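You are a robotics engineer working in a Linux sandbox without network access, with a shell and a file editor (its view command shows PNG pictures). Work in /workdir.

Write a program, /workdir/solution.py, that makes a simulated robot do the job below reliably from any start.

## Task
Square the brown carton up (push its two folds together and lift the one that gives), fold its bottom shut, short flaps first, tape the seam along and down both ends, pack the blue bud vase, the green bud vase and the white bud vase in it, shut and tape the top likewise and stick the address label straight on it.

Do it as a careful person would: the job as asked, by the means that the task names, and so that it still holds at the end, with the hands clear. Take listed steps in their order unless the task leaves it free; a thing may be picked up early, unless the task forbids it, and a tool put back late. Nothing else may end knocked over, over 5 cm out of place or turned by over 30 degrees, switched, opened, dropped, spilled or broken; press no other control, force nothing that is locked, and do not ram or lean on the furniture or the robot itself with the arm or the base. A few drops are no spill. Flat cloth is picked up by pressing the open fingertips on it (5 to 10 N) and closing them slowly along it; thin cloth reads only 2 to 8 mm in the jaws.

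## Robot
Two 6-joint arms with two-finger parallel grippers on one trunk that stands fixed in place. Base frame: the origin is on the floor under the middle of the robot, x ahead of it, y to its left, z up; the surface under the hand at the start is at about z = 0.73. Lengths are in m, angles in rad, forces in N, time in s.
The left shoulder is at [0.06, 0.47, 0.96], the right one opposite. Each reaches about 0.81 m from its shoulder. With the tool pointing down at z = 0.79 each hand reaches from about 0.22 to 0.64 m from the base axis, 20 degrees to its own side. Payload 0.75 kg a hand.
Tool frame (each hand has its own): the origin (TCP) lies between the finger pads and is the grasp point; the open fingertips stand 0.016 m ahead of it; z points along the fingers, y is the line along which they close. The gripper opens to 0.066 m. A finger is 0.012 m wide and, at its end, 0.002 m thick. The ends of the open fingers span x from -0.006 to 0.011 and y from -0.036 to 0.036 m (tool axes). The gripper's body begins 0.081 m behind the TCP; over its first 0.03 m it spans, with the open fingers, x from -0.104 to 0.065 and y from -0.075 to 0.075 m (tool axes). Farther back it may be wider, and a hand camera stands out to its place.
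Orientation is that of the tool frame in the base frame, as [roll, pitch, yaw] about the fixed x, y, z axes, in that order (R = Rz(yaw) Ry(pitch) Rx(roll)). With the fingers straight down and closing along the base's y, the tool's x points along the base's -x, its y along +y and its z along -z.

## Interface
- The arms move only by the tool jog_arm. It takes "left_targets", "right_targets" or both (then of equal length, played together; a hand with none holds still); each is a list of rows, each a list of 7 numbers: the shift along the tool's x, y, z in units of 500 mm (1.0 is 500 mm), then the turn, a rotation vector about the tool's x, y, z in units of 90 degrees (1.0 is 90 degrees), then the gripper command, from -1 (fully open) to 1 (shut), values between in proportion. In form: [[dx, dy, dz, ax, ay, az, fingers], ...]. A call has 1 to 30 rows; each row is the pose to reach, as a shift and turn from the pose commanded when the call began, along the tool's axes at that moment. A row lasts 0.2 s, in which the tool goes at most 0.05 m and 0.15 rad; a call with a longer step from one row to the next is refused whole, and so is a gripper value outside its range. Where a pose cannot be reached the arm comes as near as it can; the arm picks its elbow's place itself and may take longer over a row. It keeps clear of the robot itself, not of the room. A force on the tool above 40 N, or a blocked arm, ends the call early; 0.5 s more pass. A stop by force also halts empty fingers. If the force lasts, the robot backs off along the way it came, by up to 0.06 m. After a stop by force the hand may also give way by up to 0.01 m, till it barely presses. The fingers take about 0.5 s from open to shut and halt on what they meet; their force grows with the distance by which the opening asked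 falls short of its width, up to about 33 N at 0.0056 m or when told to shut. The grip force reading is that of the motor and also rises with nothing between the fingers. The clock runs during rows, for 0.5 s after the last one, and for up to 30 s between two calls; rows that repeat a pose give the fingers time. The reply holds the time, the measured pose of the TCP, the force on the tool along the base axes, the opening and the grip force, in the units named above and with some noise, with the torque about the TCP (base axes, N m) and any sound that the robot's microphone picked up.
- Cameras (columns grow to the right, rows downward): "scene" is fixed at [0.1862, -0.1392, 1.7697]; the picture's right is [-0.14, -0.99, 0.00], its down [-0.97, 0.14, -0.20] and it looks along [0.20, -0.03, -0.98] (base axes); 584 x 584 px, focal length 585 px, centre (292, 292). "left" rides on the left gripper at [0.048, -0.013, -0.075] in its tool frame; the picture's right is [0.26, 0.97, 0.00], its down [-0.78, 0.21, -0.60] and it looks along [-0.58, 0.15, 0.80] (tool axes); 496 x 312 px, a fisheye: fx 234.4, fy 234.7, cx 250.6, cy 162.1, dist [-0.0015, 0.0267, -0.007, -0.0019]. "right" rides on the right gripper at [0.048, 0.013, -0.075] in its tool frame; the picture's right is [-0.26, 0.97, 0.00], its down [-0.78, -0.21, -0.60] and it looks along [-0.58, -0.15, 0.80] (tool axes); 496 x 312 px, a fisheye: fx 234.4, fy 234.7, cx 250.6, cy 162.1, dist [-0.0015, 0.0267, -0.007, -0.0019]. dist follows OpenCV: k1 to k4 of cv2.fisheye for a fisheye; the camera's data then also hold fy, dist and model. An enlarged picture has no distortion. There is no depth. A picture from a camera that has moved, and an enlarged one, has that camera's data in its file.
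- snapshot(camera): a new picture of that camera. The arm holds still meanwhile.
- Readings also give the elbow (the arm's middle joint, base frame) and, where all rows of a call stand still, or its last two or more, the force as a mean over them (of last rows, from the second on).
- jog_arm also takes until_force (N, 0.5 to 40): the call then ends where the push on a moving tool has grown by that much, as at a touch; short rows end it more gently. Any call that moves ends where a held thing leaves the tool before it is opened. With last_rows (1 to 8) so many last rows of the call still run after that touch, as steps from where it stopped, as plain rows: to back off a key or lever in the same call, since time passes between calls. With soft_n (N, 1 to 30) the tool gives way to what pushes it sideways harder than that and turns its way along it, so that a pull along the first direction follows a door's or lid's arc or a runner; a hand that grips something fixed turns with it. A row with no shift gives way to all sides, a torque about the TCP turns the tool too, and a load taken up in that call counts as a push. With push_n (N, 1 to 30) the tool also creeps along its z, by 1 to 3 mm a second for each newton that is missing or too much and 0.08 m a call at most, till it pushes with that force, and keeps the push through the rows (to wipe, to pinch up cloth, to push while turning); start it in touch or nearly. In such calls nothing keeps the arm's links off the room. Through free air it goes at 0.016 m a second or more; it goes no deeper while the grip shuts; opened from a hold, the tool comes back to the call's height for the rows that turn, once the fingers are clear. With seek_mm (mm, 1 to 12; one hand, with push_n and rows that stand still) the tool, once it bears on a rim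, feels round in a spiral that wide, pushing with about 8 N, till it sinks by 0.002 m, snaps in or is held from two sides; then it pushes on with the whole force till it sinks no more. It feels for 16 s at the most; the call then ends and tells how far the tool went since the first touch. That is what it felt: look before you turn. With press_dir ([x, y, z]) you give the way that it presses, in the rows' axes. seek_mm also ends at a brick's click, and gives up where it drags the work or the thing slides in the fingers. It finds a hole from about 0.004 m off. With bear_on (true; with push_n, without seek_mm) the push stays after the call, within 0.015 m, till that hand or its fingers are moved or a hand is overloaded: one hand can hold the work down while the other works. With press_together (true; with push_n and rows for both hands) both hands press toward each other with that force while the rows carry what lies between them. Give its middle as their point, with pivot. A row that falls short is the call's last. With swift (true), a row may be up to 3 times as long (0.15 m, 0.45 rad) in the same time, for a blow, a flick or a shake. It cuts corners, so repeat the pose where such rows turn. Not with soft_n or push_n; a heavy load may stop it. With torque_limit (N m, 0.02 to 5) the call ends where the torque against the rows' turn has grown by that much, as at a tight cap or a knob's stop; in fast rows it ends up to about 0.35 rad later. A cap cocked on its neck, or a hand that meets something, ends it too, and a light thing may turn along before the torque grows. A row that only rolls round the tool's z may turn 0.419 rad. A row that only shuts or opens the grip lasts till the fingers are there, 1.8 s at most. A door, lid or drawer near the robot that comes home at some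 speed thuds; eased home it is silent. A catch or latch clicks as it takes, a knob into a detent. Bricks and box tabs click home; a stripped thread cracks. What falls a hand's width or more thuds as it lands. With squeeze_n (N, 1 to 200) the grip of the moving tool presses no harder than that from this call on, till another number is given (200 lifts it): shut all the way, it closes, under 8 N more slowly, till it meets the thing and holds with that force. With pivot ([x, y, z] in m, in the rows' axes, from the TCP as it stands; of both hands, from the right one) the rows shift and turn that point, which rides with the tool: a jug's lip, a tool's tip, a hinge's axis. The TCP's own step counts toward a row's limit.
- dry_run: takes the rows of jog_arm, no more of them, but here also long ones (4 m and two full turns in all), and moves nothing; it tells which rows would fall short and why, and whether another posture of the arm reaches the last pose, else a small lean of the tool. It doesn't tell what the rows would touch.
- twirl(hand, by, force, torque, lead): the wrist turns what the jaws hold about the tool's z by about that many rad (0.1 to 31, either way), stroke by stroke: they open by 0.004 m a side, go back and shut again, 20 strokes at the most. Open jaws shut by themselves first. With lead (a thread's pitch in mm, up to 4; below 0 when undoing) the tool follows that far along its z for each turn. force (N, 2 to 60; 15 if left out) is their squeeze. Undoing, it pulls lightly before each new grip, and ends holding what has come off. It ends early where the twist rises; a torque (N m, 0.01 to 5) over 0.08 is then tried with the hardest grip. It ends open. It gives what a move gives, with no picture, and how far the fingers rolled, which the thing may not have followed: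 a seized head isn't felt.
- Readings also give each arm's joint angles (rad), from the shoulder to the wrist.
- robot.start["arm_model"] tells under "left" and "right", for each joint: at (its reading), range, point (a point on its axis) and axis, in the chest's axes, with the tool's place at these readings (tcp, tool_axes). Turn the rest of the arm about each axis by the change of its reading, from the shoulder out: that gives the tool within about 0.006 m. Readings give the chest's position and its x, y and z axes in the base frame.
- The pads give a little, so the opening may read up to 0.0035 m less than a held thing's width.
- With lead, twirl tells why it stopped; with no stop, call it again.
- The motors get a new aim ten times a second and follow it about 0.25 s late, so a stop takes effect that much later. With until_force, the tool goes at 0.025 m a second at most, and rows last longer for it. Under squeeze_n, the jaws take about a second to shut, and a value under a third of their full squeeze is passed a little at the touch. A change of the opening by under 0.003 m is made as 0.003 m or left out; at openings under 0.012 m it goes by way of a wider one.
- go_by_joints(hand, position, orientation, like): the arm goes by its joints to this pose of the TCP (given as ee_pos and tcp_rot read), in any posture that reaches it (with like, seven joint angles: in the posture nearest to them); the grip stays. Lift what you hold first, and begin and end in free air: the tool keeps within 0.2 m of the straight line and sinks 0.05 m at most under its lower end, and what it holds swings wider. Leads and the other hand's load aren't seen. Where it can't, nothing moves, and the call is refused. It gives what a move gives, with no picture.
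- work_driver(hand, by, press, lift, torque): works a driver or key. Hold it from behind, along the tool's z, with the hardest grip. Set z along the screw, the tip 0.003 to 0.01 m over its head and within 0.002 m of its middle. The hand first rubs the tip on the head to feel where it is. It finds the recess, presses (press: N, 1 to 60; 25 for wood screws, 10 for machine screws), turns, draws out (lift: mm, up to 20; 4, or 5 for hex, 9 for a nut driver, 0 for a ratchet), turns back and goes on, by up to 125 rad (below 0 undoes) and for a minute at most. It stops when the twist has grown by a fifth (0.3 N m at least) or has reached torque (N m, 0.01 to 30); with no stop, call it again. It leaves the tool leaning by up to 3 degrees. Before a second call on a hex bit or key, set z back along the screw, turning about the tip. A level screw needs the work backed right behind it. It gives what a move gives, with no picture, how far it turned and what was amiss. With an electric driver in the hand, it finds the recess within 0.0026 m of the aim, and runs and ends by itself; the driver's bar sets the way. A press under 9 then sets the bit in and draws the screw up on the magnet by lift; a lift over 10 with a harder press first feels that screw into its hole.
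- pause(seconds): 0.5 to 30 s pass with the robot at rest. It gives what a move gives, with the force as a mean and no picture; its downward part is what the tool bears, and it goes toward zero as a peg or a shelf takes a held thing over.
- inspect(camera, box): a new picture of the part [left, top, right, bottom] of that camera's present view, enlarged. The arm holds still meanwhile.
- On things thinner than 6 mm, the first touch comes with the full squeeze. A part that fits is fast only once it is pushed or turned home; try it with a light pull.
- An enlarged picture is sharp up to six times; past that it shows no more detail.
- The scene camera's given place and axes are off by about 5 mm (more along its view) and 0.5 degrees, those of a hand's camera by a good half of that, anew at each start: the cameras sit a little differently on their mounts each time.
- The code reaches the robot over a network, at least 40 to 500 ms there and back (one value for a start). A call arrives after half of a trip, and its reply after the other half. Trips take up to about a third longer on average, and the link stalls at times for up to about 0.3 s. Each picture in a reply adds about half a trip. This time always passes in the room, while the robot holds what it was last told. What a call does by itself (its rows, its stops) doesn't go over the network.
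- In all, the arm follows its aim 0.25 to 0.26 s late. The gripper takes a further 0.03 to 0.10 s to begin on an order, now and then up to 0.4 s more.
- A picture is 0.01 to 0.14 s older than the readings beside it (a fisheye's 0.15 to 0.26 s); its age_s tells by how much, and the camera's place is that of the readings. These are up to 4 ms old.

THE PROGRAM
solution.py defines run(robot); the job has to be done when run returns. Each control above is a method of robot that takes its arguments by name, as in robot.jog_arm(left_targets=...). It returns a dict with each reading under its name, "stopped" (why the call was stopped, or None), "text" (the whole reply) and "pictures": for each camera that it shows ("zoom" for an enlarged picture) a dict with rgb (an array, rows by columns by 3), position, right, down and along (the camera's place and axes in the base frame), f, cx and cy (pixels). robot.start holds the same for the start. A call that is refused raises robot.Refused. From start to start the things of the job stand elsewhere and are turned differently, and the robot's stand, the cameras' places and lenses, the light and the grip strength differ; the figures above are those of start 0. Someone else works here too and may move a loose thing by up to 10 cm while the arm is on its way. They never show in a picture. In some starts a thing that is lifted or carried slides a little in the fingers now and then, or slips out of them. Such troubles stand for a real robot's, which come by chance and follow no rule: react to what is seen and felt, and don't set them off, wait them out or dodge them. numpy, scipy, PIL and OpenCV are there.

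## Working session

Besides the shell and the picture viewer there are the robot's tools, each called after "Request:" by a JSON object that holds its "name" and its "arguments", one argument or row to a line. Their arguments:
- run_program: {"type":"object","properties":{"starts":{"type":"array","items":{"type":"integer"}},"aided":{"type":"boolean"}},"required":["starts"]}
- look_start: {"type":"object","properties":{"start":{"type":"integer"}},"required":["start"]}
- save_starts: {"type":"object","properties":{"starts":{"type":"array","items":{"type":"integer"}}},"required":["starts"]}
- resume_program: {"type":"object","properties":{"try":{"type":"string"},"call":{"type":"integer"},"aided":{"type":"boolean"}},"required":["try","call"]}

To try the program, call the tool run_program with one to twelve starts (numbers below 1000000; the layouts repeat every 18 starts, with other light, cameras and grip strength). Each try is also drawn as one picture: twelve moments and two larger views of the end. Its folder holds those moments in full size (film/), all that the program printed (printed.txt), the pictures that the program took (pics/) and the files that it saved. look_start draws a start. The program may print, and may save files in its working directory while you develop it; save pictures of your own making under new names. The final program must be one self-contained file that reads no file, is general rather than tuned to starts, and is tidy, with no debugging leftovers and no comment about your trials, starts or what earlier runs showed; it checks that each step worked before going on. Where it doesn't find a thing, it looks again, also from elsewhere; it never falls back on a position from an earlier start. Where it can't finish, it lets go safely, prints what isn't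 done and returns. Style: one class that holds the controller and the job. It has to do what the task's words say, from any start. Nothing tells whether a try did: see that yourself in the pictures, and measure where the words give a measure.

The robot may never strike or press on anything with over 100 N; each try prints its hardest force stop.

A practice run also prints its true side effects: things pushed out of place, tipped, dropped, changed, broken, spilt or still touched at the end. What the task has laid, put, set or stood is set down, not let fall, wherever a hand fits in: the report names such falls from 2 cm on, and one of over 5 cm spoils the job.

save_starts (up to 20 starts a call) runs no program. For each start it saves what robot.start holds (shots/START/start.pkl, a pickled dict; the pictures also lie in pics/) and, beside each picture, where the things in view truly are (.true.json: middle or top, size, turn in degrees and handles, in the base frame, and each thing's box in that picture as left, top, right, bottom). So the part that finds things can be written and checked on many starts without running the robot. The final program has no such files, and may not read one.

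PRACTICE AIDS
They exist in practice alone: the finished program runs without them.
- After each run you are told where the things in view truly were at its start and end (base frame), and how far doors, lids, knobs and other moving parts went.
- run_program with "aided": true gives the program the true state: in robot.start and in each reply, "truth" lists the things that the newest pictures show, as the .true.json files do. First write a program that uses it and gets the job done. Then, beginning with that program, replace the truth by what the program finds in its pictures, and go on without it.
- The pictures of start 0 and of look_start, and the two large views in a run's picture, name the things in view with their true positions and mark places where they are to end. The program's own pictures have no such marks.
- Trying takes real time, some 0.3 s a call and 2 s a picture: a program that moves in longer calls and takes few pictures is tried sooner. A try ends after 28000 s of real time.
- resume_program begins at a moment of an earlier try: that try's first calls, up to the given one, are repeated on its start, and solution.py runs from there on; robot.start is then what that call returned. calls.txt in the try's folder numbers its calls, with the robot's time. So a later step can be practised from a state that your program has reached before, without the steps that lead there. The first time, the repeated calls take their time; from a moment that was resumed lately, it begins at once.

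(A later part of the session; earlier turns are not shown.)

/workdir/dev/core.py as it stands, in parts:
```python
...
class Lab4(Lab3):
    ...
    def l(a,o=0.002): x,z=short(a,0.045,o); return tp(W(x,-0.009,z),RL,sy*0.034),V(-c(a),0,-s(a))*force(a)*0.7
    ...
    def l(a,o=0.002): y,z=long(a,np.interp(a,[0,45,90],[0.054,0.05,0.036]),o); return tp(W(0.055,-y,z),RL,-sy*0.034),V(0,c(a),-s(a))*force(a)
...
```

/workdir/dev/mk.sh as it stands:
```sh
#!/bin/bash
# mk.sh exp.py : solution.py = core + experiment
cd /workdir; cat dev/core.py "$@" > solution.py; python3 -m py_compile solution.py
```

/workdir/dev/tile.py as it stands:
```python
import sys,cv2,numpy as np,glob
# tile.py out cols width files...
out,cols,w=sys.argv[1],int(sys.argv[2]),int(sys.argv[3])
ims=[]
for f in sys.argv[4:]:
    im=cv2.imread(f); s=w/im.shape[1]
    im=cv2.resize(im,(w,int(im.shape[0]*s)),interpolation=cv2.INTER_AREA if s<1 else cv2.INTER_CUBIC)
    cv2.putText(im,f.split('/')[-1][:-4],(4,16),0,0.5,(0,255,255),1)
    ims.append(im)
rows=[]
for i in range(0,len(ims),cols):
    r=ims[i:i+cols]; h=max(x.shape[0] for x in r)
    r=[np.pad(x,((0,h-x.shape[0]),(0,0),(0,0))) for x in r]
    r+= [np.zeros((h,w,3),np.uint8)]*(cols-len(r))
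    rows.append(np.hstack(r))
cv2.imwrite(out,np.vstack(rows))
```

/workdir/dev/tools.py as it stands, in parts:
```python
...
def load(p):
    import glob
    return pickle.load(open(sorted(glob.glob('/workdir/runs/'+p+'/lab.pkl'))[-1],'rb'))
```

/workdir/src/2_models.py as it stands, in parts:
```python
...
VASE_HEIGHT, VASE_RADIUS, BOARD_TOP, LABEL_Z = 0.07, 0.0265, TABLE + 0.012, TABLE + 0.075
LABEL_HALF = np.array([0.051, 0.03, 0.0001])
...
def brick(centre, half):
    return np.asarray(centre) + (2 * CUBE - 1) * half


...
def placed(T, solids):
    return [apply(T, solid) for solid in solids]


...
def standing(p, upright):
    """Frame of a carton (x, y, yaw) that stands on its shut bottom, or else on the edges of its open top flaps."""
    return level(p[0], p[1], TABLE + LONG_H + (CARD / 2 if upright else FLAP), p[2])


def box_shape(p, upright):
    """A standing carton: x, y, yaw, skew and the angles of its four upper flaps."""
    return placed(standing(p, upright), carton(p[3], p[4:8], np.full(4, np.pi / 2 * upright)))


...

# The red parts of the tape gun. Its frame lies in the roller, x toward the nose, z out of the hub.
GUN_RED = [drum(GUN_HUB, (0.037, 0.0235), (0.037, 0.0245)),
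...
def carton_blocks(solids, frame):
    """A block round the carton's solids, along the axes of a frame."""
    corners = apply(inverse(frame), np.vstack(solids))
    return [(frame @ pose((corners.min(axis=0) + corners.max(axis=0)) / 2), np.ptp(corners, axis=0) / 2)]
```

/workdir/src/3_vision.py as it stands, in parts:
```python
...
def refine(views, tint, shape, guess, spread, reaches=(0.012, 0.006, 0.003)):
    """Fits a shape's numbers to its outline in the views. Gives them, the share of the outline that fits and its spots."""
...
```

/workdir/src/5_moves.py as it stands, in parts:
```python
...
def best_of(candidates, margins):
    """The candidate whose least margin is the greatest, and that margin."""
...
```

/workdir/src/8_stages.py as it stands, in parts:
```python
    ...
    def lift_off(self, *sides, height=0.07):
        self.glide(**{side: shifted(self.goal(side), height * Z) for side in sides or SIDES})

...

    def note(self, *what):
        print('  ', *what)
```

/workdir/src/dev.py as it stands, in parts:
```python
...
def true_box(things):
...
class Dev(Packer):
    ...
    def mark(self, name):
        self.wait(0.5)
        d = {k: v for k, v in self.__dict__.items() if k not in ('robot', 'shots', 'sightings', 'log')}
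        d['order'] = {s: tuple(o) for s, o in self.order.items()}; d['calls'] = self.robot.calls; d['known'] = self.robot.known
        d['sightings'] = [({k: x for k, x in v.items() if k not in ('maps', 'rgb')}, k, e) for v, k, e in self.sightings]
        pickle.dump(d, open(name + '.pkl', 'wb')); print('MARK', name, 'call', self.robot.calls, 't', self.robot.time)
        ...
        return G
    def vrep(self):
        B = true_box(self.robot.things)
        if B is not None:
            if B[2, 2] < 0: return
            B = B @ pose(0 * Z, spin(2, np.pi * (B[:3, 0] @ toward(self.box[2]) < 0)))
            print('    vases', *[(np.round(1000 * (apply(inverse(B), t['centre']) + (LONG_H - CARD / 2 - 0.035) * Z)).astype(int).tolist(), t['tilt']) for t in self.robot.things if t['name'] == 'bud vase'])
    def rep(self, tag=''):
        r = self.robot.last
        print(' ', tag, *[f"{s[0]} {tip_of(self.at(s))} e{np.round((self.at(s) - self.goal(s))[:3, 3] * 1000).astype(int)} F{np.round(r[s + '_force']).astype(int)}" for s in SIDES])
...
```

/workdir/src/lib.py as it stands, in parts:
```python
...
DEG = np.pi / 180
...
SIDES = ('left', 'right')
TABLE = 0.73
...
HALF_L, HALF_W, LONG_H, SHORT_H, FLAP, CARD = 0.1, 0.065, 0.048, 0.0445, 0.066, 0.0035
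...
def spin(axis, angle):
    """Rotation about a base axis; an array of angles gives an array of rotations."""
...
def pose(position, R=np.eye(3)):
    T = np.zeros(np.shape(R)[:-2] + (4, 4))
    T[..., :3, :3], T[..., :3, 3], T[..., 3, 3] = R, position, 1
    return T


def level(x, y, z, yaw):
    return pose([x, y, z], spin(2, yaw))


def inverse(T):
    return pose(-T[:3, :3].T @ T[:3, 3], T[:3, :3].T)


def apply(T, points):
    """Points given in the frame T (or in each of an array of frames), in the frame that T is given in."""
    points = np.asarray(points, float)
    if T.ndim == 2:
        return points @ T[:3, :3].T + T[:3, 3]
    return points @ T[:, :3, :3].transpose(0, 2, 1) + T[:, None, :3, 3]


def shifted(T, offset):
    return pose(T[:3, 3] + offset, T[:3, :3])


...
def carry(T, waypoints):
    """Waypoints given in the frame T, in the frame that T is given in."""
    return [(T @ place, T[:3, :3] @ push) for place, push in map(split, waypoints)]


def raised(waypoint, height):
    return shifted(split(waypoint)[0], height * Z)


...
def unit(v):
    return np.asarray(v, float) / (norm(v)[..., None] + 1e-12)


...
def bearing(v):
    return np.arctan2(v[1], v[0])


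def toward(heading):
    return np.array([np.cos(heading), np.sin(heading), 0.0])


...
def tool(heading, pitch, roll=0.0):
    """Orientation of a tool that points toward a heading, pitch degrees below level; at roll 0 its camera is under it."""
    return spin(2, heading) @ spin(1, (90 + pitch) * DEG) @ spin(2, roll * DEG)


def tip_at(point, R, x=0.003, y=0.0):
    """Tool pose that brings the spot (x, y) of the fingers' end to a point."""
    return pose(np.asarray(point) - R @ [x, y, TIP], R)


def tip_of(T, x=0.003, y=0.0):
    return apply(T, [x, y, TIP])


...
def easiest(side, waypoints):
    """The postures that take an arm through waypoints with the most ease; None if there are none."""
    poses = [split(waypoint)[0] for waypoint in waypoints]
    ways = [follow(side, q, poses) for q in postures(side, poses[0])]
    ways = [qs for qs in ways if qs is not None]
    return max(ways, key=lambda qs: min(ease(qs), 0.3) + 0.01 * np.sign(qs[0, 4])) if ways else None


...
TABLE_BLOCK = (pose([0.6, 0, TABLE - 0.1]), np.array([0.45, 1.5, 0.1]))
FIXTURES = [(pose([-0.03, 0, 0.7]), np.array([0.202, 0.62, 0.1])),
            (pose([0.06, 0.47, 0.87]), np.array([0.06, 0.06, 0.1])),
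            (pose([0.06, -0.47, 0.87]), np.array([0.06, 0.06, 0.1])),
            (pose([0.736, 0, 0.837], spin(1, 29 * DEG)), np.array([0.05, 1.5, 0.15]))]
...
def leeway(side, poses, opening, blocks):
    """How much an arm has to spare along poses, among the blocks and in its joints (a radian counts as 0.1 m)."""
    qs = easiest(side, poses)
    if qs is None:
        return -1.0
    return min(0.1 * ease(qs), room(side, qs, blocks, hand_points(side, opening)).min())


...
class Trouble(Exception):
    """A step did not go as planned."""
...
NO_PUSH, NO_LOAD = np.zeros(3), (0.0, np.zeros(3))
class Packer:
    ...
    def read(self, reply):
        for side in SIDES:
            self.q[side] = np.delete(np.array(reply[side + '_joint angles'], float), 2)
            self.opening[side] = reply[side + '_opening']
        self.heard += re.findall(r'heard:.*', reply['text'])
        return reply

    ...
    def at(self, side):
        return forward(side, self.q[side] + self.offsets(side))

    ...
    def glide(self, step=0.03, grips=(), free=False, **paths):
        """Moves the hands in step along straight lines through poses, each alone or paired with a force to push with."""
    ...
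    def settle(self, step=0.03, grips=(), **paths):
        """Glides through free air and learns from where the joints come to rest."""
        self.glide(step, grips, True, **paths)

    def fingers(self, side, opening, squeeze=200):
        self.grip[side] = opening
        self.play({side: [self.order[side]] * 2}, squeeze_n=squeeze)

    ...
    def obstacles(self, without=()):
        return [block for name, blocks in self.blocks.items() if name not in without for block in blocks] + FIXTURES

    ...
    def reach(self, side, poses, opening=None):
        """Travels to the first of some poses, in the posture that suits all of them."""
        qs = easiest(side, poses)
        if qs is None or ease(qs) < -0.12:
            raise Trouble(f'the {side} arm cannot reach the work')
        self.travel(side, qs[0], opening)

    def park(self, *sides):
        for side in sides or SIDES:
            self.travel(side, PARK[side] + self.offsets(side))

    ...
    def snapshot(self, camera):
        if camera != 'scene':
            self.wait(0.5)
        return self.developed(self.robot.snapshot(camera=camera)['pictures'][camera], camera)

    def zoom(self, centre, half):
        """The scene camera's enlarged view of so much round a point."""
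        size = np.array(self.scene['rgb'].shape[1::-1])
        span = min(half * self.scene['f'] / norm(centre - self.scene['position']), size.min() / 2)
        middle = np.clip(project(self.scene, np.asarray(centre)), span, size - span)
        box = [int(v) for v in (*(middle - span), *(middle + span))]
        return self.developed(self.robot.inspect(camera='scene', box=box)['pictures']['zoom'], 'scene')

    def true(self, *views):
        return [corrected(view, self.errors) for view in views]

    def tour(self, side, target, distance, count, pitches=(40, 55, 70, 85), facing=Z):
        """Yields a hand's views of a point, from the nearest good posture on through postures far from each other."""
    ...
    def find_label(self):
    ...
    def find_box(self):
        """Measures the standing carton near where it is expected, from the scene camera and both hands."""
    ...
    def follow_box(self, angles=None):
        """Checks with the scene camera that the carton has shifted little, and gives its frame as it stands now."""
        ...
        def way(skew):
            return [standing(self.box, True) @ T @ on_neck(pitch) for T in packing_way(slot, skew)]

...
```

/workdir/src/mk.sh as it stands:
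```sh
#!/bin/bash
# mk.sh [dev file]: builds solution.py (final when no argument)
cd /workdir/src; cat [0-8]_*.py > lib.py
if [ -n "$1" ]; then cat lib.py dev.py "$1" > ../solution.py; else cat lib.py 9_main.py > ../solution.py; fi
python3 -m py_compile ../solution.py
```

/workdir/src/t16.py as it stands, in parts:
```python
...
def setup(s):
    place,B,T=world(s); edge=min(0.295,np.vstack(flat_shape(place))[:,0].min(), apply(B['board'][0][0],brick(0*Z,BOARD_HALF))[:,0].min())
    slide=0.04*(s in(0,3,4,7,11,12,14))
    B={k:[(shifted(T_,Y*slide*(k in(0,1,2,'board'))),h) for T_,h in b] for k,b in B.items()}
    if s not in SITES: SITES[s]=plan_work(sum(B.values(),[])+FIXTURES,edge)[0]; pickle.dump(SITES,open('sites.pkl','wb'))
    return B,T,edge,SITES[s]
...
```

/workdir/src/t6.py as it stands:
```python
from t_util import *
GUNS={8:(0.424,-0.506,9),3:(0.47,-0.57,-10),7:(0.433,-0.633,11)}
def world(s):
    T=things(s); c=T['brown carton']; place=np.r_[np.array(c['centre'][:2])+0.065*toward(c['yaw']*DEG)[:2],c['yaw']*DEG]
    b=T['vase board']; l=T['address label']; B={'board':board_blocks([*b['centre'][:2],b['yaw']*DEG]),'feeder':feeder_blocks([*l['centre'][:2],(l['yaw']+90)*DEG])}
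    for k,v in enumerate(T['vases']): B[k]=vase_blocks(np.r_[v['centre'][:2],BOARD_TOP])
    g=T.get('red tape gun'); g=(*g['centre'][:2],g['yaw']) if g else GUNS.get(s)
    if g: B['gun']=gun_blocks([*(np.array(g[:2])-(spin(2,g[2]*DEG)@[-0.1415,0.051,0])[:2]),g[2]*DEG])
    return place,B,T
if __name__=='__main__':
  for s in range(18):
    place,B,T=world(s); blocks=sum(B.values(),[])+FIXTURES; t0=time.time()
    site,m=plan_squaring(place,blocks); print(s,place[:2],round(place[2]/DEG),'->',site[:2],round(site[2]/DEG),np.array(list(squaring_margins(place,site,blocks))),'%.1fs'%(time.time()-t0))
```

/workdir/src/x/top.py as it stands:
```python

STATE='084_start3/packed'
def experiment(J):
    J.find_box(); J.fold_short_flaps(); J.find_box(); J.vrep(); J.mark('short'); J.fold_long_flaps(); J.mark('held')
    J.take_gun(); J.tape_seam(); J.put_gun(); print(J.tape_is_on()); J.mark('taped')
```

```bash
cd /workdir/src; cat > t18.py <<'E'
from t16 import *
def on_label(pitch,roll,back=0,up=0,skew=0): return tip_at([-LABEL_HALF[0]+0.012-back,0,up],tool(skew*DEG,pitch,roll))
for s in range(18):
    B,T,edge,site=setup(s); l=T['address label']; L=level(*l['centre'],(l['yaw']+90)*DEG)
    box=np.r_[site,np.pi/2,np.array([90]*4)*DEG]; car=carton_blocks(box_shape(box,True),level(*site[:2],TABLE,site[2]))
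    blocks=B['board']+car+FIXTURES+[TABLE_BLOCK]; F=standing(site,True)
    print(s,l['centre'][:2],l['yaw']+90,end=' | ')
    for side in SIDES:
      for roll in(-90,90):
        print(side[0],roll,[int(1000*leeway(side,[L@on_label(p,roll,.04),L@on_label(p,roll),L@on_label(p,roll,0,.07)],0.02,blocks)) for p in (20,30,40)],end=' ')
    print('| put',[int(1000*leeway('left',[F@level(0,y,LONG_H+.002,np.pi)@on_label(p,roll,0,u) for u in(.08,0)],0.02,B['board']+B['feeder']+FIXTURES)) for roll in(-90,90) for y in(-.033,.033) for p in (35,)])
E
python3 t18.py
```

```text
0 [0.538, -0.045] 16.0 | l -90 [-1000, -1000, -1000] l 90 [-1000, -1000, -1000] r -90 [-25, -25, -27] r 90 [-30, -29, -27] | put [32, 14, 30, 13]
1 [0.561, 0.0] -13.0 | l -90 [20, 33, 35] l 90 [-3, 6, 24] r -90 [-11, -5, -1000] r 90 [-6, -1, -1] | put [35, 20, 34, 18]
2 [0.594, 0.073] 2.0 | l -90 [20, 32, 35] l 90 [17, 30, 33] r -90 [-1000, -1000, -1000] r 90 [-1000, -1000, -1000] | put [32, 18, 31, 17]
3 [0.59, 0.017] -20.0 | l -90 [20, 36, 31] l 90 [20, 35, 33] r -90 [-1000, -1000, -1000] r 90 [-1000, -1000, -1000] | put [28, 10, 27, 8]
4 [0.581, -0.046] 29.0 | l -90 [-1000, -1000, -1000] l 90 [-1000, -1000, -1000] r -90 [-15, -19, -9] r 90 [-18, -21, -9] | put [23, -12, 22, -1000]
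5 [0.551, 0.175] -1.0 | l -90 [20, 40, 48] l 90 [20, 40, 48] r -90 [-1000, -1000, -1000] r 90 [-1000, -1000, -1000] | put [35, 20, 34, 18]
6 [0.537, 0.098] 2.0 | l -90 [20, 39, 49] l 90 [20, 40, 48] r -90 [-1000, -1000, -1000] r 90 [-1000, -1000, -1000] | put [35, 20, 34, 18]
7 [0.542, -0.048] 4.0 | l -90 [-9, -8, -9] l 90 [-13, -13, -1000] r -90 [-18, -8, -9] r 90 [-13, -13, -14] | put [35, 20, 34, 18]
8 [0.538, 0.106] 1.0 | l -90 [20, 40, 52] l 90 [20, 40, 50] r -90 [-1000, -1000, -1000] r 90 [-1000, -1000, -1000] | put [35, 20, 34, 18]
9 [0.553, 0.205] 0.0 | l -90 [20, 40, 46] l 90 [20, 40, 47] r -90 [-1000, -1000, -1000] r 90 [-1000, -1000, -1000] | put [35, 20, 34, 18]
10 [0.503, 0.055] 0.0 | l -90 [20, 36, 47] l 90 [5, 10, 27] r -90 [4, 9, 11] r 90 [5, 10, 14] | put [35, 20, 34, 18]
11 [0.477, -0.059] 10.0 | l -90 [-16, -8, -1000] l 90 [-1000, -1000, -1000] r -90 [-18, -5, -5] r 90 [-15, -9, -9] | put [28, 8, 26, 2]
12 [0.491, -0.092] -2.0 | l -90 [-4, 0, -5] l 90 [-14, -4, -1000] r -90 [-18, -3, 2] r 90 [-14, -4, -1] | put [23, -1000, 21, -1000]
13 [0.527, 0.005] 6.0 | l -90 [13, 20, 24] l 90 [-13, 6, 22] r -90 [-6, 6, 14] r 90 [-13, 6, 24] | put [35, 20, 34, 18]
14 [0.535, 0.09] 31.0 | l -90 [1, 9, 16] l 90 [-2, 6, 13] r -90 [11, 26, 25] r 90 [0, 18, 26] | put [35, 20, 34, 18]
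15 [0.496, 0.048] -6.0 | l -90 [20, 40, 50] l 90 [18, 17, 27] r -90 [-3, 1, 4] r 90 [0, 5, 8] | put [35, 20, 34, 18]
16 [0.55, 0.105] 2.0 | l -90 [20, 38, 49] l 90 [20, 40, 48] r -90 [-1000, -1000, -1000] r 90 [-1000, -1000, -1000] | put [35, 20, 34, 18]
17 [0.589, 0.016] 2.0 | l -90 [13, 18, 19] l 90 [-11, 6, 17] r -90 [6, 10, 10] r 90 [-11, 6, 12] | put [32, 17, 31, 16]
```

```bash
cd /workdir/src; cat >> 5_moves.py <<'E'


# The label. Its frame lies in its middle, x toward the end that the left hand does not hold.

LABEL_PLACE = level(0, -0.033, LONG_H + CARD / 2, np.pi)
LABEL_OPENING = 0.022


def on_label(skew, pitch, back=0.0, up=0.0):
    """The left hand at the label's end. Askew, it turns in the plane of its pads, so that the label still bends square."""
    return tip_at([0.012 - LABEL_HALF[0] - back, 0, up], tool(0, pitch, -90) @ spin(1, skew * DEG))


def peeling_way(skew):
    return [on_label(skew, 28, 0.04), on_label(skew, 28), on_label(skew, 28, -0.01, 0.045), on_label(skew, 28, 0.01, 0.085)]


def sticking_way(skew):
    return [on_label(skew, 36, 0, 0.09), on_label(skew, 36, 0, 0.003), on_label(skew, 36, 0.03, 0.012)]


def pressing(x, y, gap=0.0, force=0):
    """The shut right hand on the stuck label."""
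    return tip_at([-x, -y, gap], tool(150 * DEG, 60), -0.001), -Z * force
E
cat > t18.py <<'E'
from t16 import *
for s in range(18):
    B,T,edge,site=setup(s); l=T['address label']; L=level(*l['centre'],(l['yaw']+90)*DEG)
    box=np.r_[site,np.pi/2,np.array([90]*4)*DEG]; car=carton_blocks(box_shape(box,True),level(*site[:2],TABLE,site[2]))
    blocks=B['board']+car+FIXTURES+[TABLE_BLOCK]; F=standing(site,True)@LABEL_PLACE
    print(s,[(k,int(1000*leeway('left',carry(L,peeling_way(k)),0.02,blocks)),int(1000*leeway('left',carry(F,sticking_way(k)),0.02,B['board']+B['feeder']+FIXTURES))) for k in(15,0,-15,-30,-45,-60)], int(1000*leeway('right',carry(F,[pressing(-.05,.03,.06),pressing(.05,-.03),pressing(-.05,.03)]),0,B['board']+B['feeder']+FIXTURES)))
print(on_label(-30,28)[:3,2])
E
./mk.sh x/top.py; python3 t18.py
```

```text
0 [(15, -11, 7), (0, -1000, 32), (-15, -1000, 16), (-30, -1000, -1000), (-45, -1000, -1000), (-60, -1000, -1000)] 67
1 [(15, 28, 6), (0, 32, 35), (-15, 18, 20), (-30, -12, -1000), (-45, -1000, -1000), (-60, -1000, -1000)] 66
2 [(15, 32, 1), (0, 31, 33), (-15, 14, 19), (-30, -1000, -1000), (-45, -1000, -1000), (-60, -1000, -1000)] 63
3 [(15, 13, 6), (0, 28, 29), (-15, 25, 11), (-30, 6, -1000), (-45, -1000, -1000), (-60, -1000, -1000)] 65
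4 [(15, -1000, 12), (0, -1000, 24), (-15, -1000, -1000), (-30, -1000, -1000), (-45, -1000, -1000), (-60, -1000, -1000)] 72
5 [(15, 32, 6), (0, 36, 35), (-15, 32, 20), (-30, 26, -1000), (-45, 13, -1000), (-60, -21, -1000)] 66
6 [(15, 32, 6), (0, 36, 35), (-15, 31, 20), (-30, 11, -1000), (-45, -1000, -1000), (-60, -1000, -1000)] 66
7 [(15, 8, 6), (0, -7, 35), (-15, -1000, 20), (-30, -1000, -1000), (-45, -1000, -1000), (-60, -1000, -1000)] 66
8 [(15, 32, 6), (0, 36, 35), (-15, 32, 20), (-30, 15, -1000), (-45, -1000, -1000), (-60, -1000, -1000)] 66
9 [(15, 32, 6), (0, 36, 35), (-15, 32, 20), (-30, 26, -1000), (-45, 18, -1000), (-60, -6, -1000)] 66
10 [(15, 32, 6), (0, 36, 35), (-15, 27, 20), (-30, 4, -1000), (-45, -1000, -1000), (-60, -1000, -1000)] 66
11 [(15, 0, 10), (0, -9, 28), (-15, -1000, 8), (-30, -1000, -1000), (-45, -1000, -1000), (-60, -1000, -1000)] 63
12 [(15, 17, 19), (0, -1, 23), (-15, -1000, -1000), (-30, -1000, -1000), (-45, -1000, -1000), (-60, -1000, -1000)] 78
13 [(15, 32, 6), (0, 19, 35), (-15, -9, 20), (-30, -1000, -1000), (-45, -1000, -1000), (-60, -1000, -1000)] 66
14 [(15, 27, 6), (0, 8, 35), (-15, -1000, 20), (-30, -1000, -1000), (-45, -1000, -1000), (-60, -1000, -1000)] 66
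15 [(15, 32, 6), (0, 36, 35), (-15, 32, 20), (-30, 13, -1000), (-45, -1000, -1000), (-60, -1000, -1000)] 66
16 [(15, 32, 6), (0, 36, 35), (-15, 30, 20), (-30, 10, -1000), (-45, -1000, -1000), (-60, -1000, -1000)] 66
17 [(15, 30, 0), (0, 17, 32), (-15, -1000, 18), (-30, -1000, -1000), (-45, -1000, -1000), (-60, -1000, -1000)] 62
[ 0.765  0.5   -0.407]
```

```bash
cd /workdir/src; cat > t18.py <<'E'
from t16 import *
def sw(skew,p): return [on_label(skew, p, 0, 0.08), on_label(skew, p, 0, 0.003), on_label(skew, p, 0.03, 0.012)]
for s in (0,3,4,7,8,11,12,13,14):
    B,T,edge,site=setup(s); l=T['address label']; L=level(*l['centre'],(l['yaw']+90)*DEG)
    box=np.r_[site,np.pi/2,np.array([90]*4)*DEG]; car=carton_blocks(box_shape(box,True),level(*site[:2],TABLE,site[2]))
    blocks=B['board']+car+FIXTURES+[TABLE_BLOCK]; F=standing(site,True)@LABEL_PLACE
    print(s,round(site[2]/DEG),*[(k,int(1000*leeway('left',carry(L,peeling_way(k)),0.02,blocks)),[int(1000*leeway('left',carry(F,sw(k,p)),0.02,B['board']+B['feeder']+FIXTURES)) for p in (36,48,60)]) for k in(0,15,30,45,60)])
E
python3 t18.py
```

```text
0 144 (0, -1000, [32, 28, -1000]) (15, -11, [7, 23, 19]) (30, 5, [12, 20, 29]) (45, 16, [30, 29, 23]) (60, 6, [1, 5, 2])
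3 144 (0, 28, [29, 21, -1000]) (15, 13, [6, 26, 2]) (30, 27, [13, 23, 21]) (45, 27, [26, 24, 16]) (60, 4, [11, 8, 0])
4 144 (0, -1000, [24, 6, -1000]) (15, -1000, [12, 28, -1000]) (30, -11, [8, 21, 13]) (45, 9, [25, 22, 15]) (60, 6, [10, 7, 0])
7 144 (0, -7, [35, 32, -4]) (15, 8, [6, 21, 28]) (30, 25, [12, 19, 32]) (45, 16, [33, 31, 26]) (60, 6, [1, 5, 2])
8 144 (0, 36, [35, 32, -4]) (15, 32, [6, 21, 28]) (30, 25, [12, 19, 32]) (45, 16, [33, 31, 26]) (60, 6, [18, 17, 12])
11 144 (0, -9, [28, 20, -1000]) (15, 0, [10, 27, 7]) (30, 15, [9, 19, 26]) (45, 18, [2, 6, 10]) (60, 6, [-21, -19, -12])
12 146 (0, -1, [23, 6, -1000]) (15, 17, [19, 30, 0]) (30, 25, [1, 14, 25]) (45, 16, [29, 28, 22]) (60, 6, [1, 5, 2])
13 144 (0, 19, [35, 32, -4]) (15, 32, [6, 21, 28]) (30, 25, [12, 19, 32]) (45, 16, [15, 19, 24]) (60, 6, [0, 5, 2])
14 144 (0, 8, [35, 32, -4]) (15, 27, [6, 21, 28]) (30, 25, [12, 19, 32]) (45, 16, [33, 31, 26]) (60, 6, [18, 17, 12])
```

```bash
cd /workdir/src; python3 - <<'E'
s=open('5_moves.py').read()
s=s.replace('''def sticking_way(skew):
    return [on_label(skew, 36, 0, 0.09), on_label(skew, 36, 0, 0.003), on_label(skew, 36, 0.03, 0.012)]''','''def sticking_way(skew, pitch):
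    return [on_label(skew, pitch, 0, 0.08), on_label(skew, pitch, 0, 0.003), on_label(skew, pitch, 0.03, 0.012)]''')
open('5_moves.py','w').write(s)
E
cat > x/label.py <<'E'

STATE='085_start3/taped'
def experiment(J):
    def lab(tag,*cams):
        J.zoom(tip_of(J.at('left')),0.1); t=[t for t in J.robot.things if t['name']=='address label']
        print(tag,[(x['centre'],x['size'],x['yaw'],x['tilt'],x['foot_top_z']) for x in t],J.opening['left']); J.rep()
        for c in cams: J.snapshot(c)
    J.find_box(); J.find_label(); J.park(); J.mark('ready')
    L=level(*J.label[:2],LABEL_Z,J.label[2]); k=45; way=[L@T for T in peeling_way(k)]
    qs=easiest('right',[pose([.36,-.12,.98],tool(40*DEG,35,180))]); 
    J.reach('left',way,LABEL_OPENING); lab('near','left')
    J.settle(0.01,left=way[1]); lab('in','left')
    J.fingers('left',0); lab('shut','left')
    J.glide(0.005,left=way[2]); lab('up','left')
    J.glide(0.008,left=way[3]); lab('free','left'); J.mark('peeled')
E
./mk.sh x/label.py
```

```text
(no output)
```

Request:
{"name": "resume_program", "arguments": {
  "try": "085_start3",
  "call": 670,
  "aided": true
}}

```text
start 3: the program ran to its end; ended at 1132 s after 40 calls; force stops 0; side effects: parcel label is still touched; picture: runs/086_start3/film.png
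truly, at the start (base frame, m): bud vase middle [0.38, 0.05, 0.777], turned 71.0 degrees; brown carton inside top [0.447, -0.244, 0.798], turned -109.0 degrees; bud vase middle [0.356, -0.044, 0.777], turned 71.0 degrees; bud vase middle [0.447, -0.019, 0.777], turned 71.0 degrees; address label middle [0.59, 0.017, 0.805], turned -110.0 degrees; brown carton back bottom flap middle [0.368, -0.354, 0.74], turned to 0.0 degrees (shut 90.0, open 0.0); brown carton back wall middle [0.445, -0.38, 0.74], turned to 178.0 degrees (shut 90.0, open 0.0); brown carton front bottom flap middle [0.41, -0.231, 0.732], turned to 0.0 degrees (shut 90.0, open 0.0); brown carton left bottom flap middle [0.425, -0.199, 0.738], turned to 0.0 degrees (shut 90.0, open 0.0); brown carton left wall middle [0.498, -0.224, 0.738], turned to 2.0 degrees (shut 90.0, open 0.0); brown carton back top flap middle [0.522, -0.407, 0.74], turned to 0.0 degrees (shut 90.0, open 0.0); brown carton front top flap middle [0.564, -0.284, 0.732], turned to 0.0 degrees (shut 90.0, open 0.0); brown carton left top flap middle [0.571, -0.249, 0.738], turned to 0.0 degrees (shut 90.0, open 0.0); vase board middle [0.405, -0.01, 0.736], turned -109.0 degrees; red tape gun middle [0.47, -0.57, 0.759], turned -10.0 degrees
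truly, at the end (base frame, m): brown carton middle [0.442, -0.136, 0.78], turned -39.0 degrees; brown carton inside top [0.4, -0.188, 0.738], turned -39.0 degrees; address label middle [0.57, 0.023, 0.865], turned -110.0 degrees; label feeder middle [0.62, 0.006, 0.767], turned -110.0 degrees; vase board middle [0.418, 0.027, 0.736], turned -109.0 degrees; brown carton front top flap middle [0.421, -0.162, 0.828], turned to 90.3 degrees (shut 90.0, open 0.0); brown carton left top flap middle [0.346, -0.145, 0.824], turned to 90.0 degrees (shut 90.0, open 0.0); brown carton back top flap middle [0.379, -0.215, 0.828], turned to 90.2 degrees (shut 90.0, open 0.0); brown carton back wall middle [0.358, -0.241, 0.78], turned to 90.3 degrees (shut 90.0, open 0.0); brown carton front bottom flap middle [0.421, -0.162, 0.732], turned to 90.0 degrees (shut 90.0, open 0.0); brown carton left wall middle [0.321, -0.124, 0.78], turned to 89.7 degrees (shut 90.0, open 0.0); brown carton right top flap middle [0.453, -0.232, 0.824], turned to 90.0 degrees (shut 90.0, open 0.0); brown carton right wall middle [0.479, -0.253, 0.78], turned to 89.7 degrees (shut 90.0, open 0.0); leaflet middle [0.825, -0.237, 0.863], turned -86.0 degrees
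truly, parts that move: brown carton back bottom flap turns from 90 (shut) to 0 (open) degrees: 0 at the start, 0 to 90.1 on the way, 90 at the end; brown carton back wall turns from 90 (shut) to 0 (open) degrees: 178 at the start, 90.3 to 178 on the way, 90.3 at the end; brown carton front bottom flap turns from 90 (shut) to 0 (open) degrees: 0 at the start, 0 to 90.1 on the way, 90 at the end; brown carton left bottom flap turns from 90 (shut) to 0 (open) degrees: 0 at the start, 0 to 89.8 on the way, 89.7 at the end; brown carton left wall turns from 90 (shut) to 0 (open) degrees: 2 at the start, 2 to 89.7 on the way, 89.7 at the end; brown carton back top flap turns from 90 (shut) to 0 (open) degrees: 0 at the start, -11.2 to 90.4 on the way, 90.2 at the end; brown carton front top flap turns from 90 (shut) to 0 (open) degrees: 0 at the start, -10.4 to 90.4 on the way, 90.3 at the end; brown carton left top flap turns from 90 (shut) to 0 (open) degrees: 0 at the start, 0 to 139.1 on the way, 90 at the end
   box [ 0.406 -0.19 ] [141.093  89.973  89.85   84.242  89.721  84.542] 0.8924302788844621
MARK ready call 688 t 1111.8
near [([0.59, 0.017, 0.805], [0.06, 0.102, 0.0], -110.0, 0, [0.804, 0.806])] 0.0222
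   l [0.52  0.042 0.806] e[-1 -1  1] F[-11   8   7] r [ 0.176 -0.243  0.984] e[0 1 0] F[-1 -2 -2]
in [([0.59, 0.017, 0.805], [0.06, 0.102, 0.0], -110.0, 0, [0.804, 0.806])] 0.0222
   l [0.558 0.029 0.805] e[0 0 0] F[-14   8   6] r [ 0.176 -0.244  0.984] e[0 1 0] F[ 0 -2 -2]
shut [([0.592, 0.017, 0.813], [0.06, 0.102, 0.0], -109.0, 0, [0.805, 0.821])] 0.0002
   l [0.562 0.027 0.815] e[ 3 -1  9] F[-8  6  9] r [ 0.177 -0.243  0.985] e[0 1 1] F[ 0 -2 -2]
up [([0.595, 0.016, 0.831], [0.06, 0.102, 0.0], -110.0, 31, [0.805, 0.856])] 0.0002
   l [0.569 0.026 0.848] e[ 1  1 -2] F[-2  2 -6] r [ 0.176 -0.243  0.985] e[0 2 1] F[-1 -1 -1]
free [([0.57, 0.023, 0.865], [0.06, 0.102, 0.0], -110.0, 38, [0.835, 0.894])] 0.0002
   l [0.547 0.031 0.888] e[-2 -1 -2] F[15 -9 -7] r [ 0.176 -0.243  0.985] e[0 2 1] F[-1  0  0]
MARK peeled call 710 t 1132.1
end 1132.1 calls 710 real 25
```

```bash
cd /workdir; python3 dev/tile.py view/a.png 4 400 $(ls runs/086_start3/pics/*.png | tail -10)
```

```text
(no output)
```

View /workdir/view/a.png

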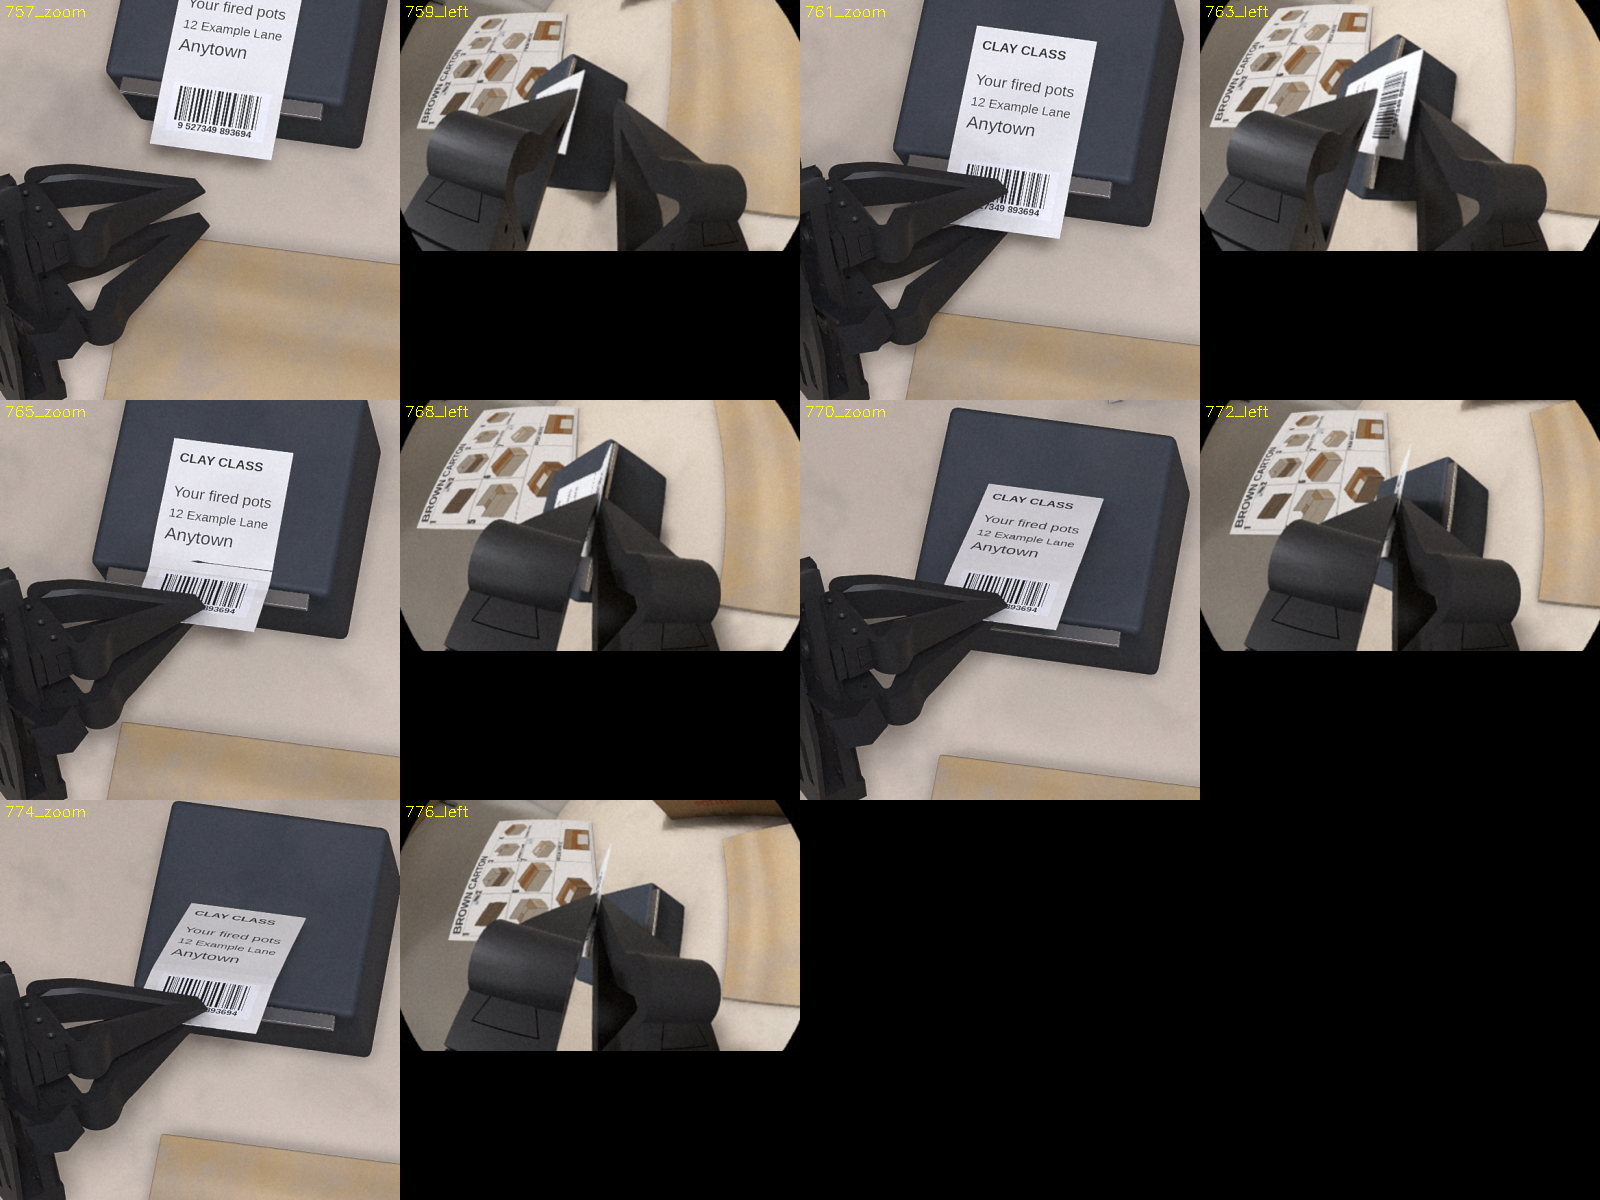

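```bash
cd /workdir/src; python3 - <<'E'
s=open('5_moves.py').read()
a=s.index("def on_label(")
s=s[:a]+'''def on_label(skew, pitch, lean, back=0.0, up=0.0):
    """The left hand on the label's end, while the rest leans on the other end. Askew, the hand turns in its pads' plane."""
    tip = spin(1, lean * DEG) @ (-0.068 * X) + spin(1, pitch * DEG) @ (-0.022 * X) + [LABEL_HALF[0] - back, 0, up]
    return tip_at(tip, tool(0, pitch, -90) @ spin(1, skew * DEG))


def peeling_way(skew):
    return [on_label(skew, 28, *spot) for spot in ((0, 0.042, -0.007), (0, 0.002, -0.007), (0,), (20,), (35,), (35, 0.01, 0.03))]


def sticking_way(skew, pitch):
    return [on_label(skew, pitch, *spot) for spot in ((pitch + 7, 0, 0.03), (pitch + 7,), (25,), (12,), (0,), (0, 0.03, 0.014))]


def pressing(x, y, gap=0.0, force=0):
    """The shut right hand on the label."""
    return tip_at([x, y, gap], tool(150 * DEG, 60), -0.001), -Z * force
'''
open('5_moves.py','w').write(s)
s=open('2_models.py').read()
s=s.replace('''# The red parts''','''def held_label_shape(p):
    """The free part of a label that the hand holds: place and yaw of its far end, its lean and that end's height."""
    return placed(level(p[0], p[1], p[4], p[2]) @ pose(0 * Z, spin(1, p[3])), [brick(-0.034 * X, LABEL_HALF * [2 / 3, 1, 1])])


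# The red parts''')
open('2_models.py','w').write(s)
s=open('8_stages.py').read()
s=s.replace('''    def note(self''','''    # ------------------------------------------------------------ the label

    def label_hold(self):
        """The skew with which the left hand takes the label and the pitch with which it lays it on."""
        def margins(hold):
            yield 0.02 - 0.0001 * sum(hold) + 0.0036
            yield leeway('left', carry(level(*self.label[:2], LABEL_Z, self.label[2]), peeling_way(hold[0])), LABEL_OPENING,
                         self.obstacles(['feeder']) + [TABLE_BLOCK])
            yield leeway('left', carry(standing(self.box, True) @ LABEL_PLACE, sticking_way(*hold)), 0, self.obstacles(['carton']))

        return best_of(itertools.product((0, 15, 30, 45), (36, 48)), margins)[0]

    def take_label(self, skew):
        way = [level(*self.label[:2], LABEL_Z, self.label[2]) @ T for T in peeling_way(skew)]
        self.reach('left', way, LABEL_OPENING)
        self.settle(0.01, left=way[1])
        self.glide(0.002, {'left': 0}, left=way[2])
        self.fingers('left', 0); self.rep('shut')
        self.glide(0.006, left=way[3:])
        self.load['left'] = (0.002, np.zeros(3))
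        self.carried['left'] = apply(inverse(way[-1]), held_label_shape([*self.label[:2] + 0.04 * toward(self.label[2])[:2], self.label[2], 35 * DEG, LABEL_Z + 0.03])[0])

    def lay_label(self, skew, pitch):
        """Holds the label over its place, corrects by what the cameras see, lays it down and has the right hand press it."""
        place = standing(self.box, True) @ LABEL_PLACE
        self.reach('left', [place @ T for T in sticking_way(skew, pitch)])
        place = aim = self.follow_box() @ LABEL_PLACE
        self.settle(0.01, left=aim @ on_label(skew, pitch, pitch + 7, 0, 0.01))
        end = apply(place, LABEL_HALF * X)
        views = self.true(self.zoom(end, 0.12), *self.tour('right', end, 0.2, 1, (50, 65), unit(place[:3, 0] + Z)))
        guess = [*end[:2], bearing(place[:3, 0]), (pitch + 7) * DEG, end[2] + 0.01]
        found, share, _ = refine(views, 'paper', held_label_shape, guess, [0.01, 0.01, 0.1, 0.1, 0.003], (0.015, 0.008, 0.004, 0.003))
        self.note('label', (found - guess) * [1000, 1000, 1 / DEG, 1 / DEG, 1000], share); self.lab('hover')
        if share < 0.4:
            raise Trouble('the label is not in the fingers')
        aim = level(*end, guess[2]) @ inverse(level(*found[:2], end[2], found[2])) @ aim
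        self.reach('right', carry(place, [pressing(0.034, 0, 0.05), pressing(-0.04, 0)]), 0)
        way = [aim @ T for T in sticking_way(skew, pitch)]
        self.settle(0.004, left=raised(way[1], 0.01)); self.lab('hover')
        self.glide(0.004, left=way[1:5]); self.lab('laid')
        self.press(place, [(0.036, 0), (0.01, 0)]); self.lab('pressed')
        self.glide(0.01, right=carry(place, [pressing(0.01, 0, 0.006), pressing(0.01, 0), pressing(0.01, 0, 0, 7)]))
        self.load['left'], self.carried['left'] = NO_LOAD, np.zeros((0, 3))
        self.fingers('left', 0.008); self.lab('opened')
        self.glide(0.004, left=way[5]); self.lab('drawn')
        self.glide(left=raised(shifted(way[5], -0.04 * way[5][:3, 2]), 0.04))
        self.glide(0.01, right=carry(place, [pressing(0.01, 0), pressing(0.01, 0, 0.03)]))
        self.park('left'); self.lab('left')
        self.press(place, itertools.product((-0.024, -0.043, 0, 0.022, 0.043), (0, -0.021, 0.021)))
        self.lift_off('right')

    def press(self, frame, spots):
        for x, y in spots:
            self.glide(0.012, right=carry(frame, [pressing(x, y, 0.012), pressing(x, y), pressing(x, y, 0, 7), pressing(x, y, 0, 7),
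                                                  pressing(x, y), pressing(x, y, 0.012)]))

    def note(self''')
open('8_stages.py','w').write(s)
s=open('dev.py').read()
s=s.replace("    def vrep(self):","""    def lab(self, tag):
        self.zoom(standing(self.box, True)[:3, 3] + 0.05 * Z, 0.12); B = true_box(self.robot.things)
        for t in self.robot.things:
            if t['name'] == 'address label' and B is not None:
                B = B @ pose(0 * Z, spin(2, np.pi * (B[:3, 0] @ toward(self.box[2]) < 0)))
                print('   ', tag, np.round(1000 * (apply(inverse(B), t['centre']) - (LONG_H + CARD / 2) * Z), 1), 'yaw %.1f' % ((t['yaw'] - bearing(B[:3, 0]) / DEG) % 180 - 90), t['tilt'], t['foot_top_z'], 'box', B[:2, 3], round(bearing(B[:3, 0]) / DEG, 1))
    def vrep(self):""")
open('dev.py','w').write(s)
E
cat > x/label.py <<'E'

STATE='086_start3/ready'
def experiment(J):
    print(J.label_hold()); J.take_label(45); J.mark('peeled'); J.lay_label(45,36); J.park(); J.lab('end'); J.mark('labelled')
E
./mk.sh x/label.py
```

```text
(no output)
```

Request:
{"name": "resume_program", "arguments": {
  "try": "086_start3",
  "call": 688,
  "aided": true
}}

```text
start 3: the program ran to its end; ended at 1211 s after 54 calls; force stops 0; side effects: none; picture: runs/087_start3/film.png
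truly, at the start (base frame, m): bud vase middle [0.38, 0.05, 0.777], turned 71.0 degrees; brown carton inside top [0.447, -0.244, 0.798], turned -109.0 degrees; bud vase middle [0.356, -0.044, 0.777], turned 71.0 degrees; bud vase middle [0.447, -0.019, 0.777], turned 71.0 degrees; address label middle [0.59, 0.017, 0.805], turned -110.0 degrees; brown carton back bottom flap middle [0.368, -0.354, 0.74], turned to 0.0 degrees (shut 90.0, open 0.0); brown carton back wall middle [0.445, -0.38, 0.74], turned to 178.0 degrees (shut 90.0, open 0.0); brown carton front bottom flap middle [0.41, -0.231, 0.732], turned to 0.0 degrees (shut 90.0, open 0.0); brown carton left bottom flap middle [0.425, -0.199, 0.738], turned to 0.0 degrees (shut 90.0, open 0.0); brown carton left wall middle [0.498, -0.224, 0.738], turned to 2.0 degrees (shut 90.0, open 0.0); brown carton back top flap middle [0.522, -0.407, 0.74], turned to 0.0 degrees (shut 90.0, open 0.0); brown carton front top flap middle [0.564, -0.284, 0.732], turned to 0.0 degrees (shut 90.0, open 0.0); brown carton left top flap middle [0.571, -0.249, 0.738], turned to 0.0 degrees (shut 90.0, open 0.0); vase board middle [0.405, -0.01, 0.736], turned -109.0 degrees; red tape gun middle [0.47, -0.57, 0.759], turned -10.0 degrees
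truly, at the end (base frame, m): brown carton middle [0.447, -0.132, 0.78], turned -40.0 degrees; address label middle [0.429, -0.159, 0.83], turned -129.0 degrees; brown carton left top flap middle [0.352, -0.14, 0.824], turned to 90.1 degrees (shut 90.0, open 0.0); brown carton back top flap middle [0.383, -0.21, 0.828], turned to 89.9 degrees (shut 90.0, open 0.0); brown carton back wall middle [0.362, -0.236, 0.78], turned to 90.3 degrees (shut 90.0, open 0.0); brown carton left wall middle [0.326, -0.119, 0.78], turned to 89.7 degrees (shut 90.0, open 0.0); brown carton front top flap middle [0.426, -0.158, 0.828], turned to 90.4 degrees (shut 90.0, open 0.0); brown carton right top flap middle [0.457, -0.228, 0.824], turned to 90.1 degrees (shut 90.0, open 0.0); brown carton right wall middle [0.483, -0.249, 0.78], turned to 89.7 degrees (shut 90.0, open 0.0); vase board middle [0.418, 0.027, 0.736], turned -109.0 degrees
truly, parts that move: brown carton back bottom flap turns from 90 (shut) to 0 (open) degrees: 0 at the start, 0 to 0 on the way, 0 at the end; brown carton back wall turns from 90 (shut) to 0 (open) degrees: 178 at the start, 90.3 to 178 on the way, 90.3 at the end; brown carton front bottom flap turns from 90 (shut) to 0 (open) degrees: 0 at the start, 0 to 0 on the way, 0 at the end; brown carton left bottom flap turns from 90 (shut) to 0 (open) degrees: 0 at the start, 0 to 0 on the way, 0 at the end; brown carton left wall turns from 90 (shut) to 0 (open) degrees: 2 at the start, 2 to 89.7 on the way, 89.7 at the end; brown carton back top flap turns from 90 (shut) to 0 (open) degrees: 0 at the start, 0 to 90.2 on the way, 89.9 at the end; brown carton front top flap turns from 90 (shut) to 0 (open) degrees: 0 at the start, 0 to 90.4 on the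 way, 90.4 at the end; brown carton left top flap turns from 90 (shut) to 0 (open) degrees: 0 at the start, 0 to 90.1 on the way, 90.1 at the end
(0, 36)
  shut l [0.562 0.027 0.818] e[ 2 -1  2] F[-1  1 -7] r [ 0.176 -0.244  0.984] e[0 1 0] F[-1 -1 -2]
MARK peeled call 695 t 1124.5
   still [-0.01  -0.637] [-0.108  0.425  0.     0.     0.     0.   ] 0.8620689655172413
   label [-1.075  0.516  0.278  1.523 -0.074] 0.5147058823529411
    hover [-12.4 -33.9  36.4] yaw 1.1 46 [0.831, 0.901] box [ 0.4   -0.189] 140.9
    hover [-13.2 -34.5  39.4] yaw 0.1 45 [0.834, 0.904] box [ 0.4   -0.189] 140.9
    laid [ -6.2 -35.3  10.4] yaw 0.1 3 [0.83, 0.85] box [ 0.4   -0.189] 140.9
    pressed [ -6.4 -35.1  10.4] yaw 0.9 0 [0.829, 0.85] box [ 0.4   -0.188] 141.1
    opened [ -4.9 -34.7   6.4] yaw 0.8 0 [0.829, 0.843] box [ 0.4   -0.188] 141.2
    drawn [ -3.5 -34.8   1.4] yaw 0.8 0 [0.829, 0.834] box [ 0.401 -0.188] 141.2
    left [ -3.5 -34.9   0.4] yaw 0.8 0 [0.829, 0.831] box [ 0.4   -0.188] 141.2
    end [ -3.  -34.9   0.4] yaw 0.5 0 [0.829, 0.831] box [ 0.405 -0.184] 140.5
MARK labelled call 742 t 1211.2
end 1211.2 calls 742 real 73
```

```bash
cd /workdir; python3 dev/tile.py view/a.png 4 400 $(ls runs/087_start3/pics/*.png | tail -10)
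```

```text
(no output)
```

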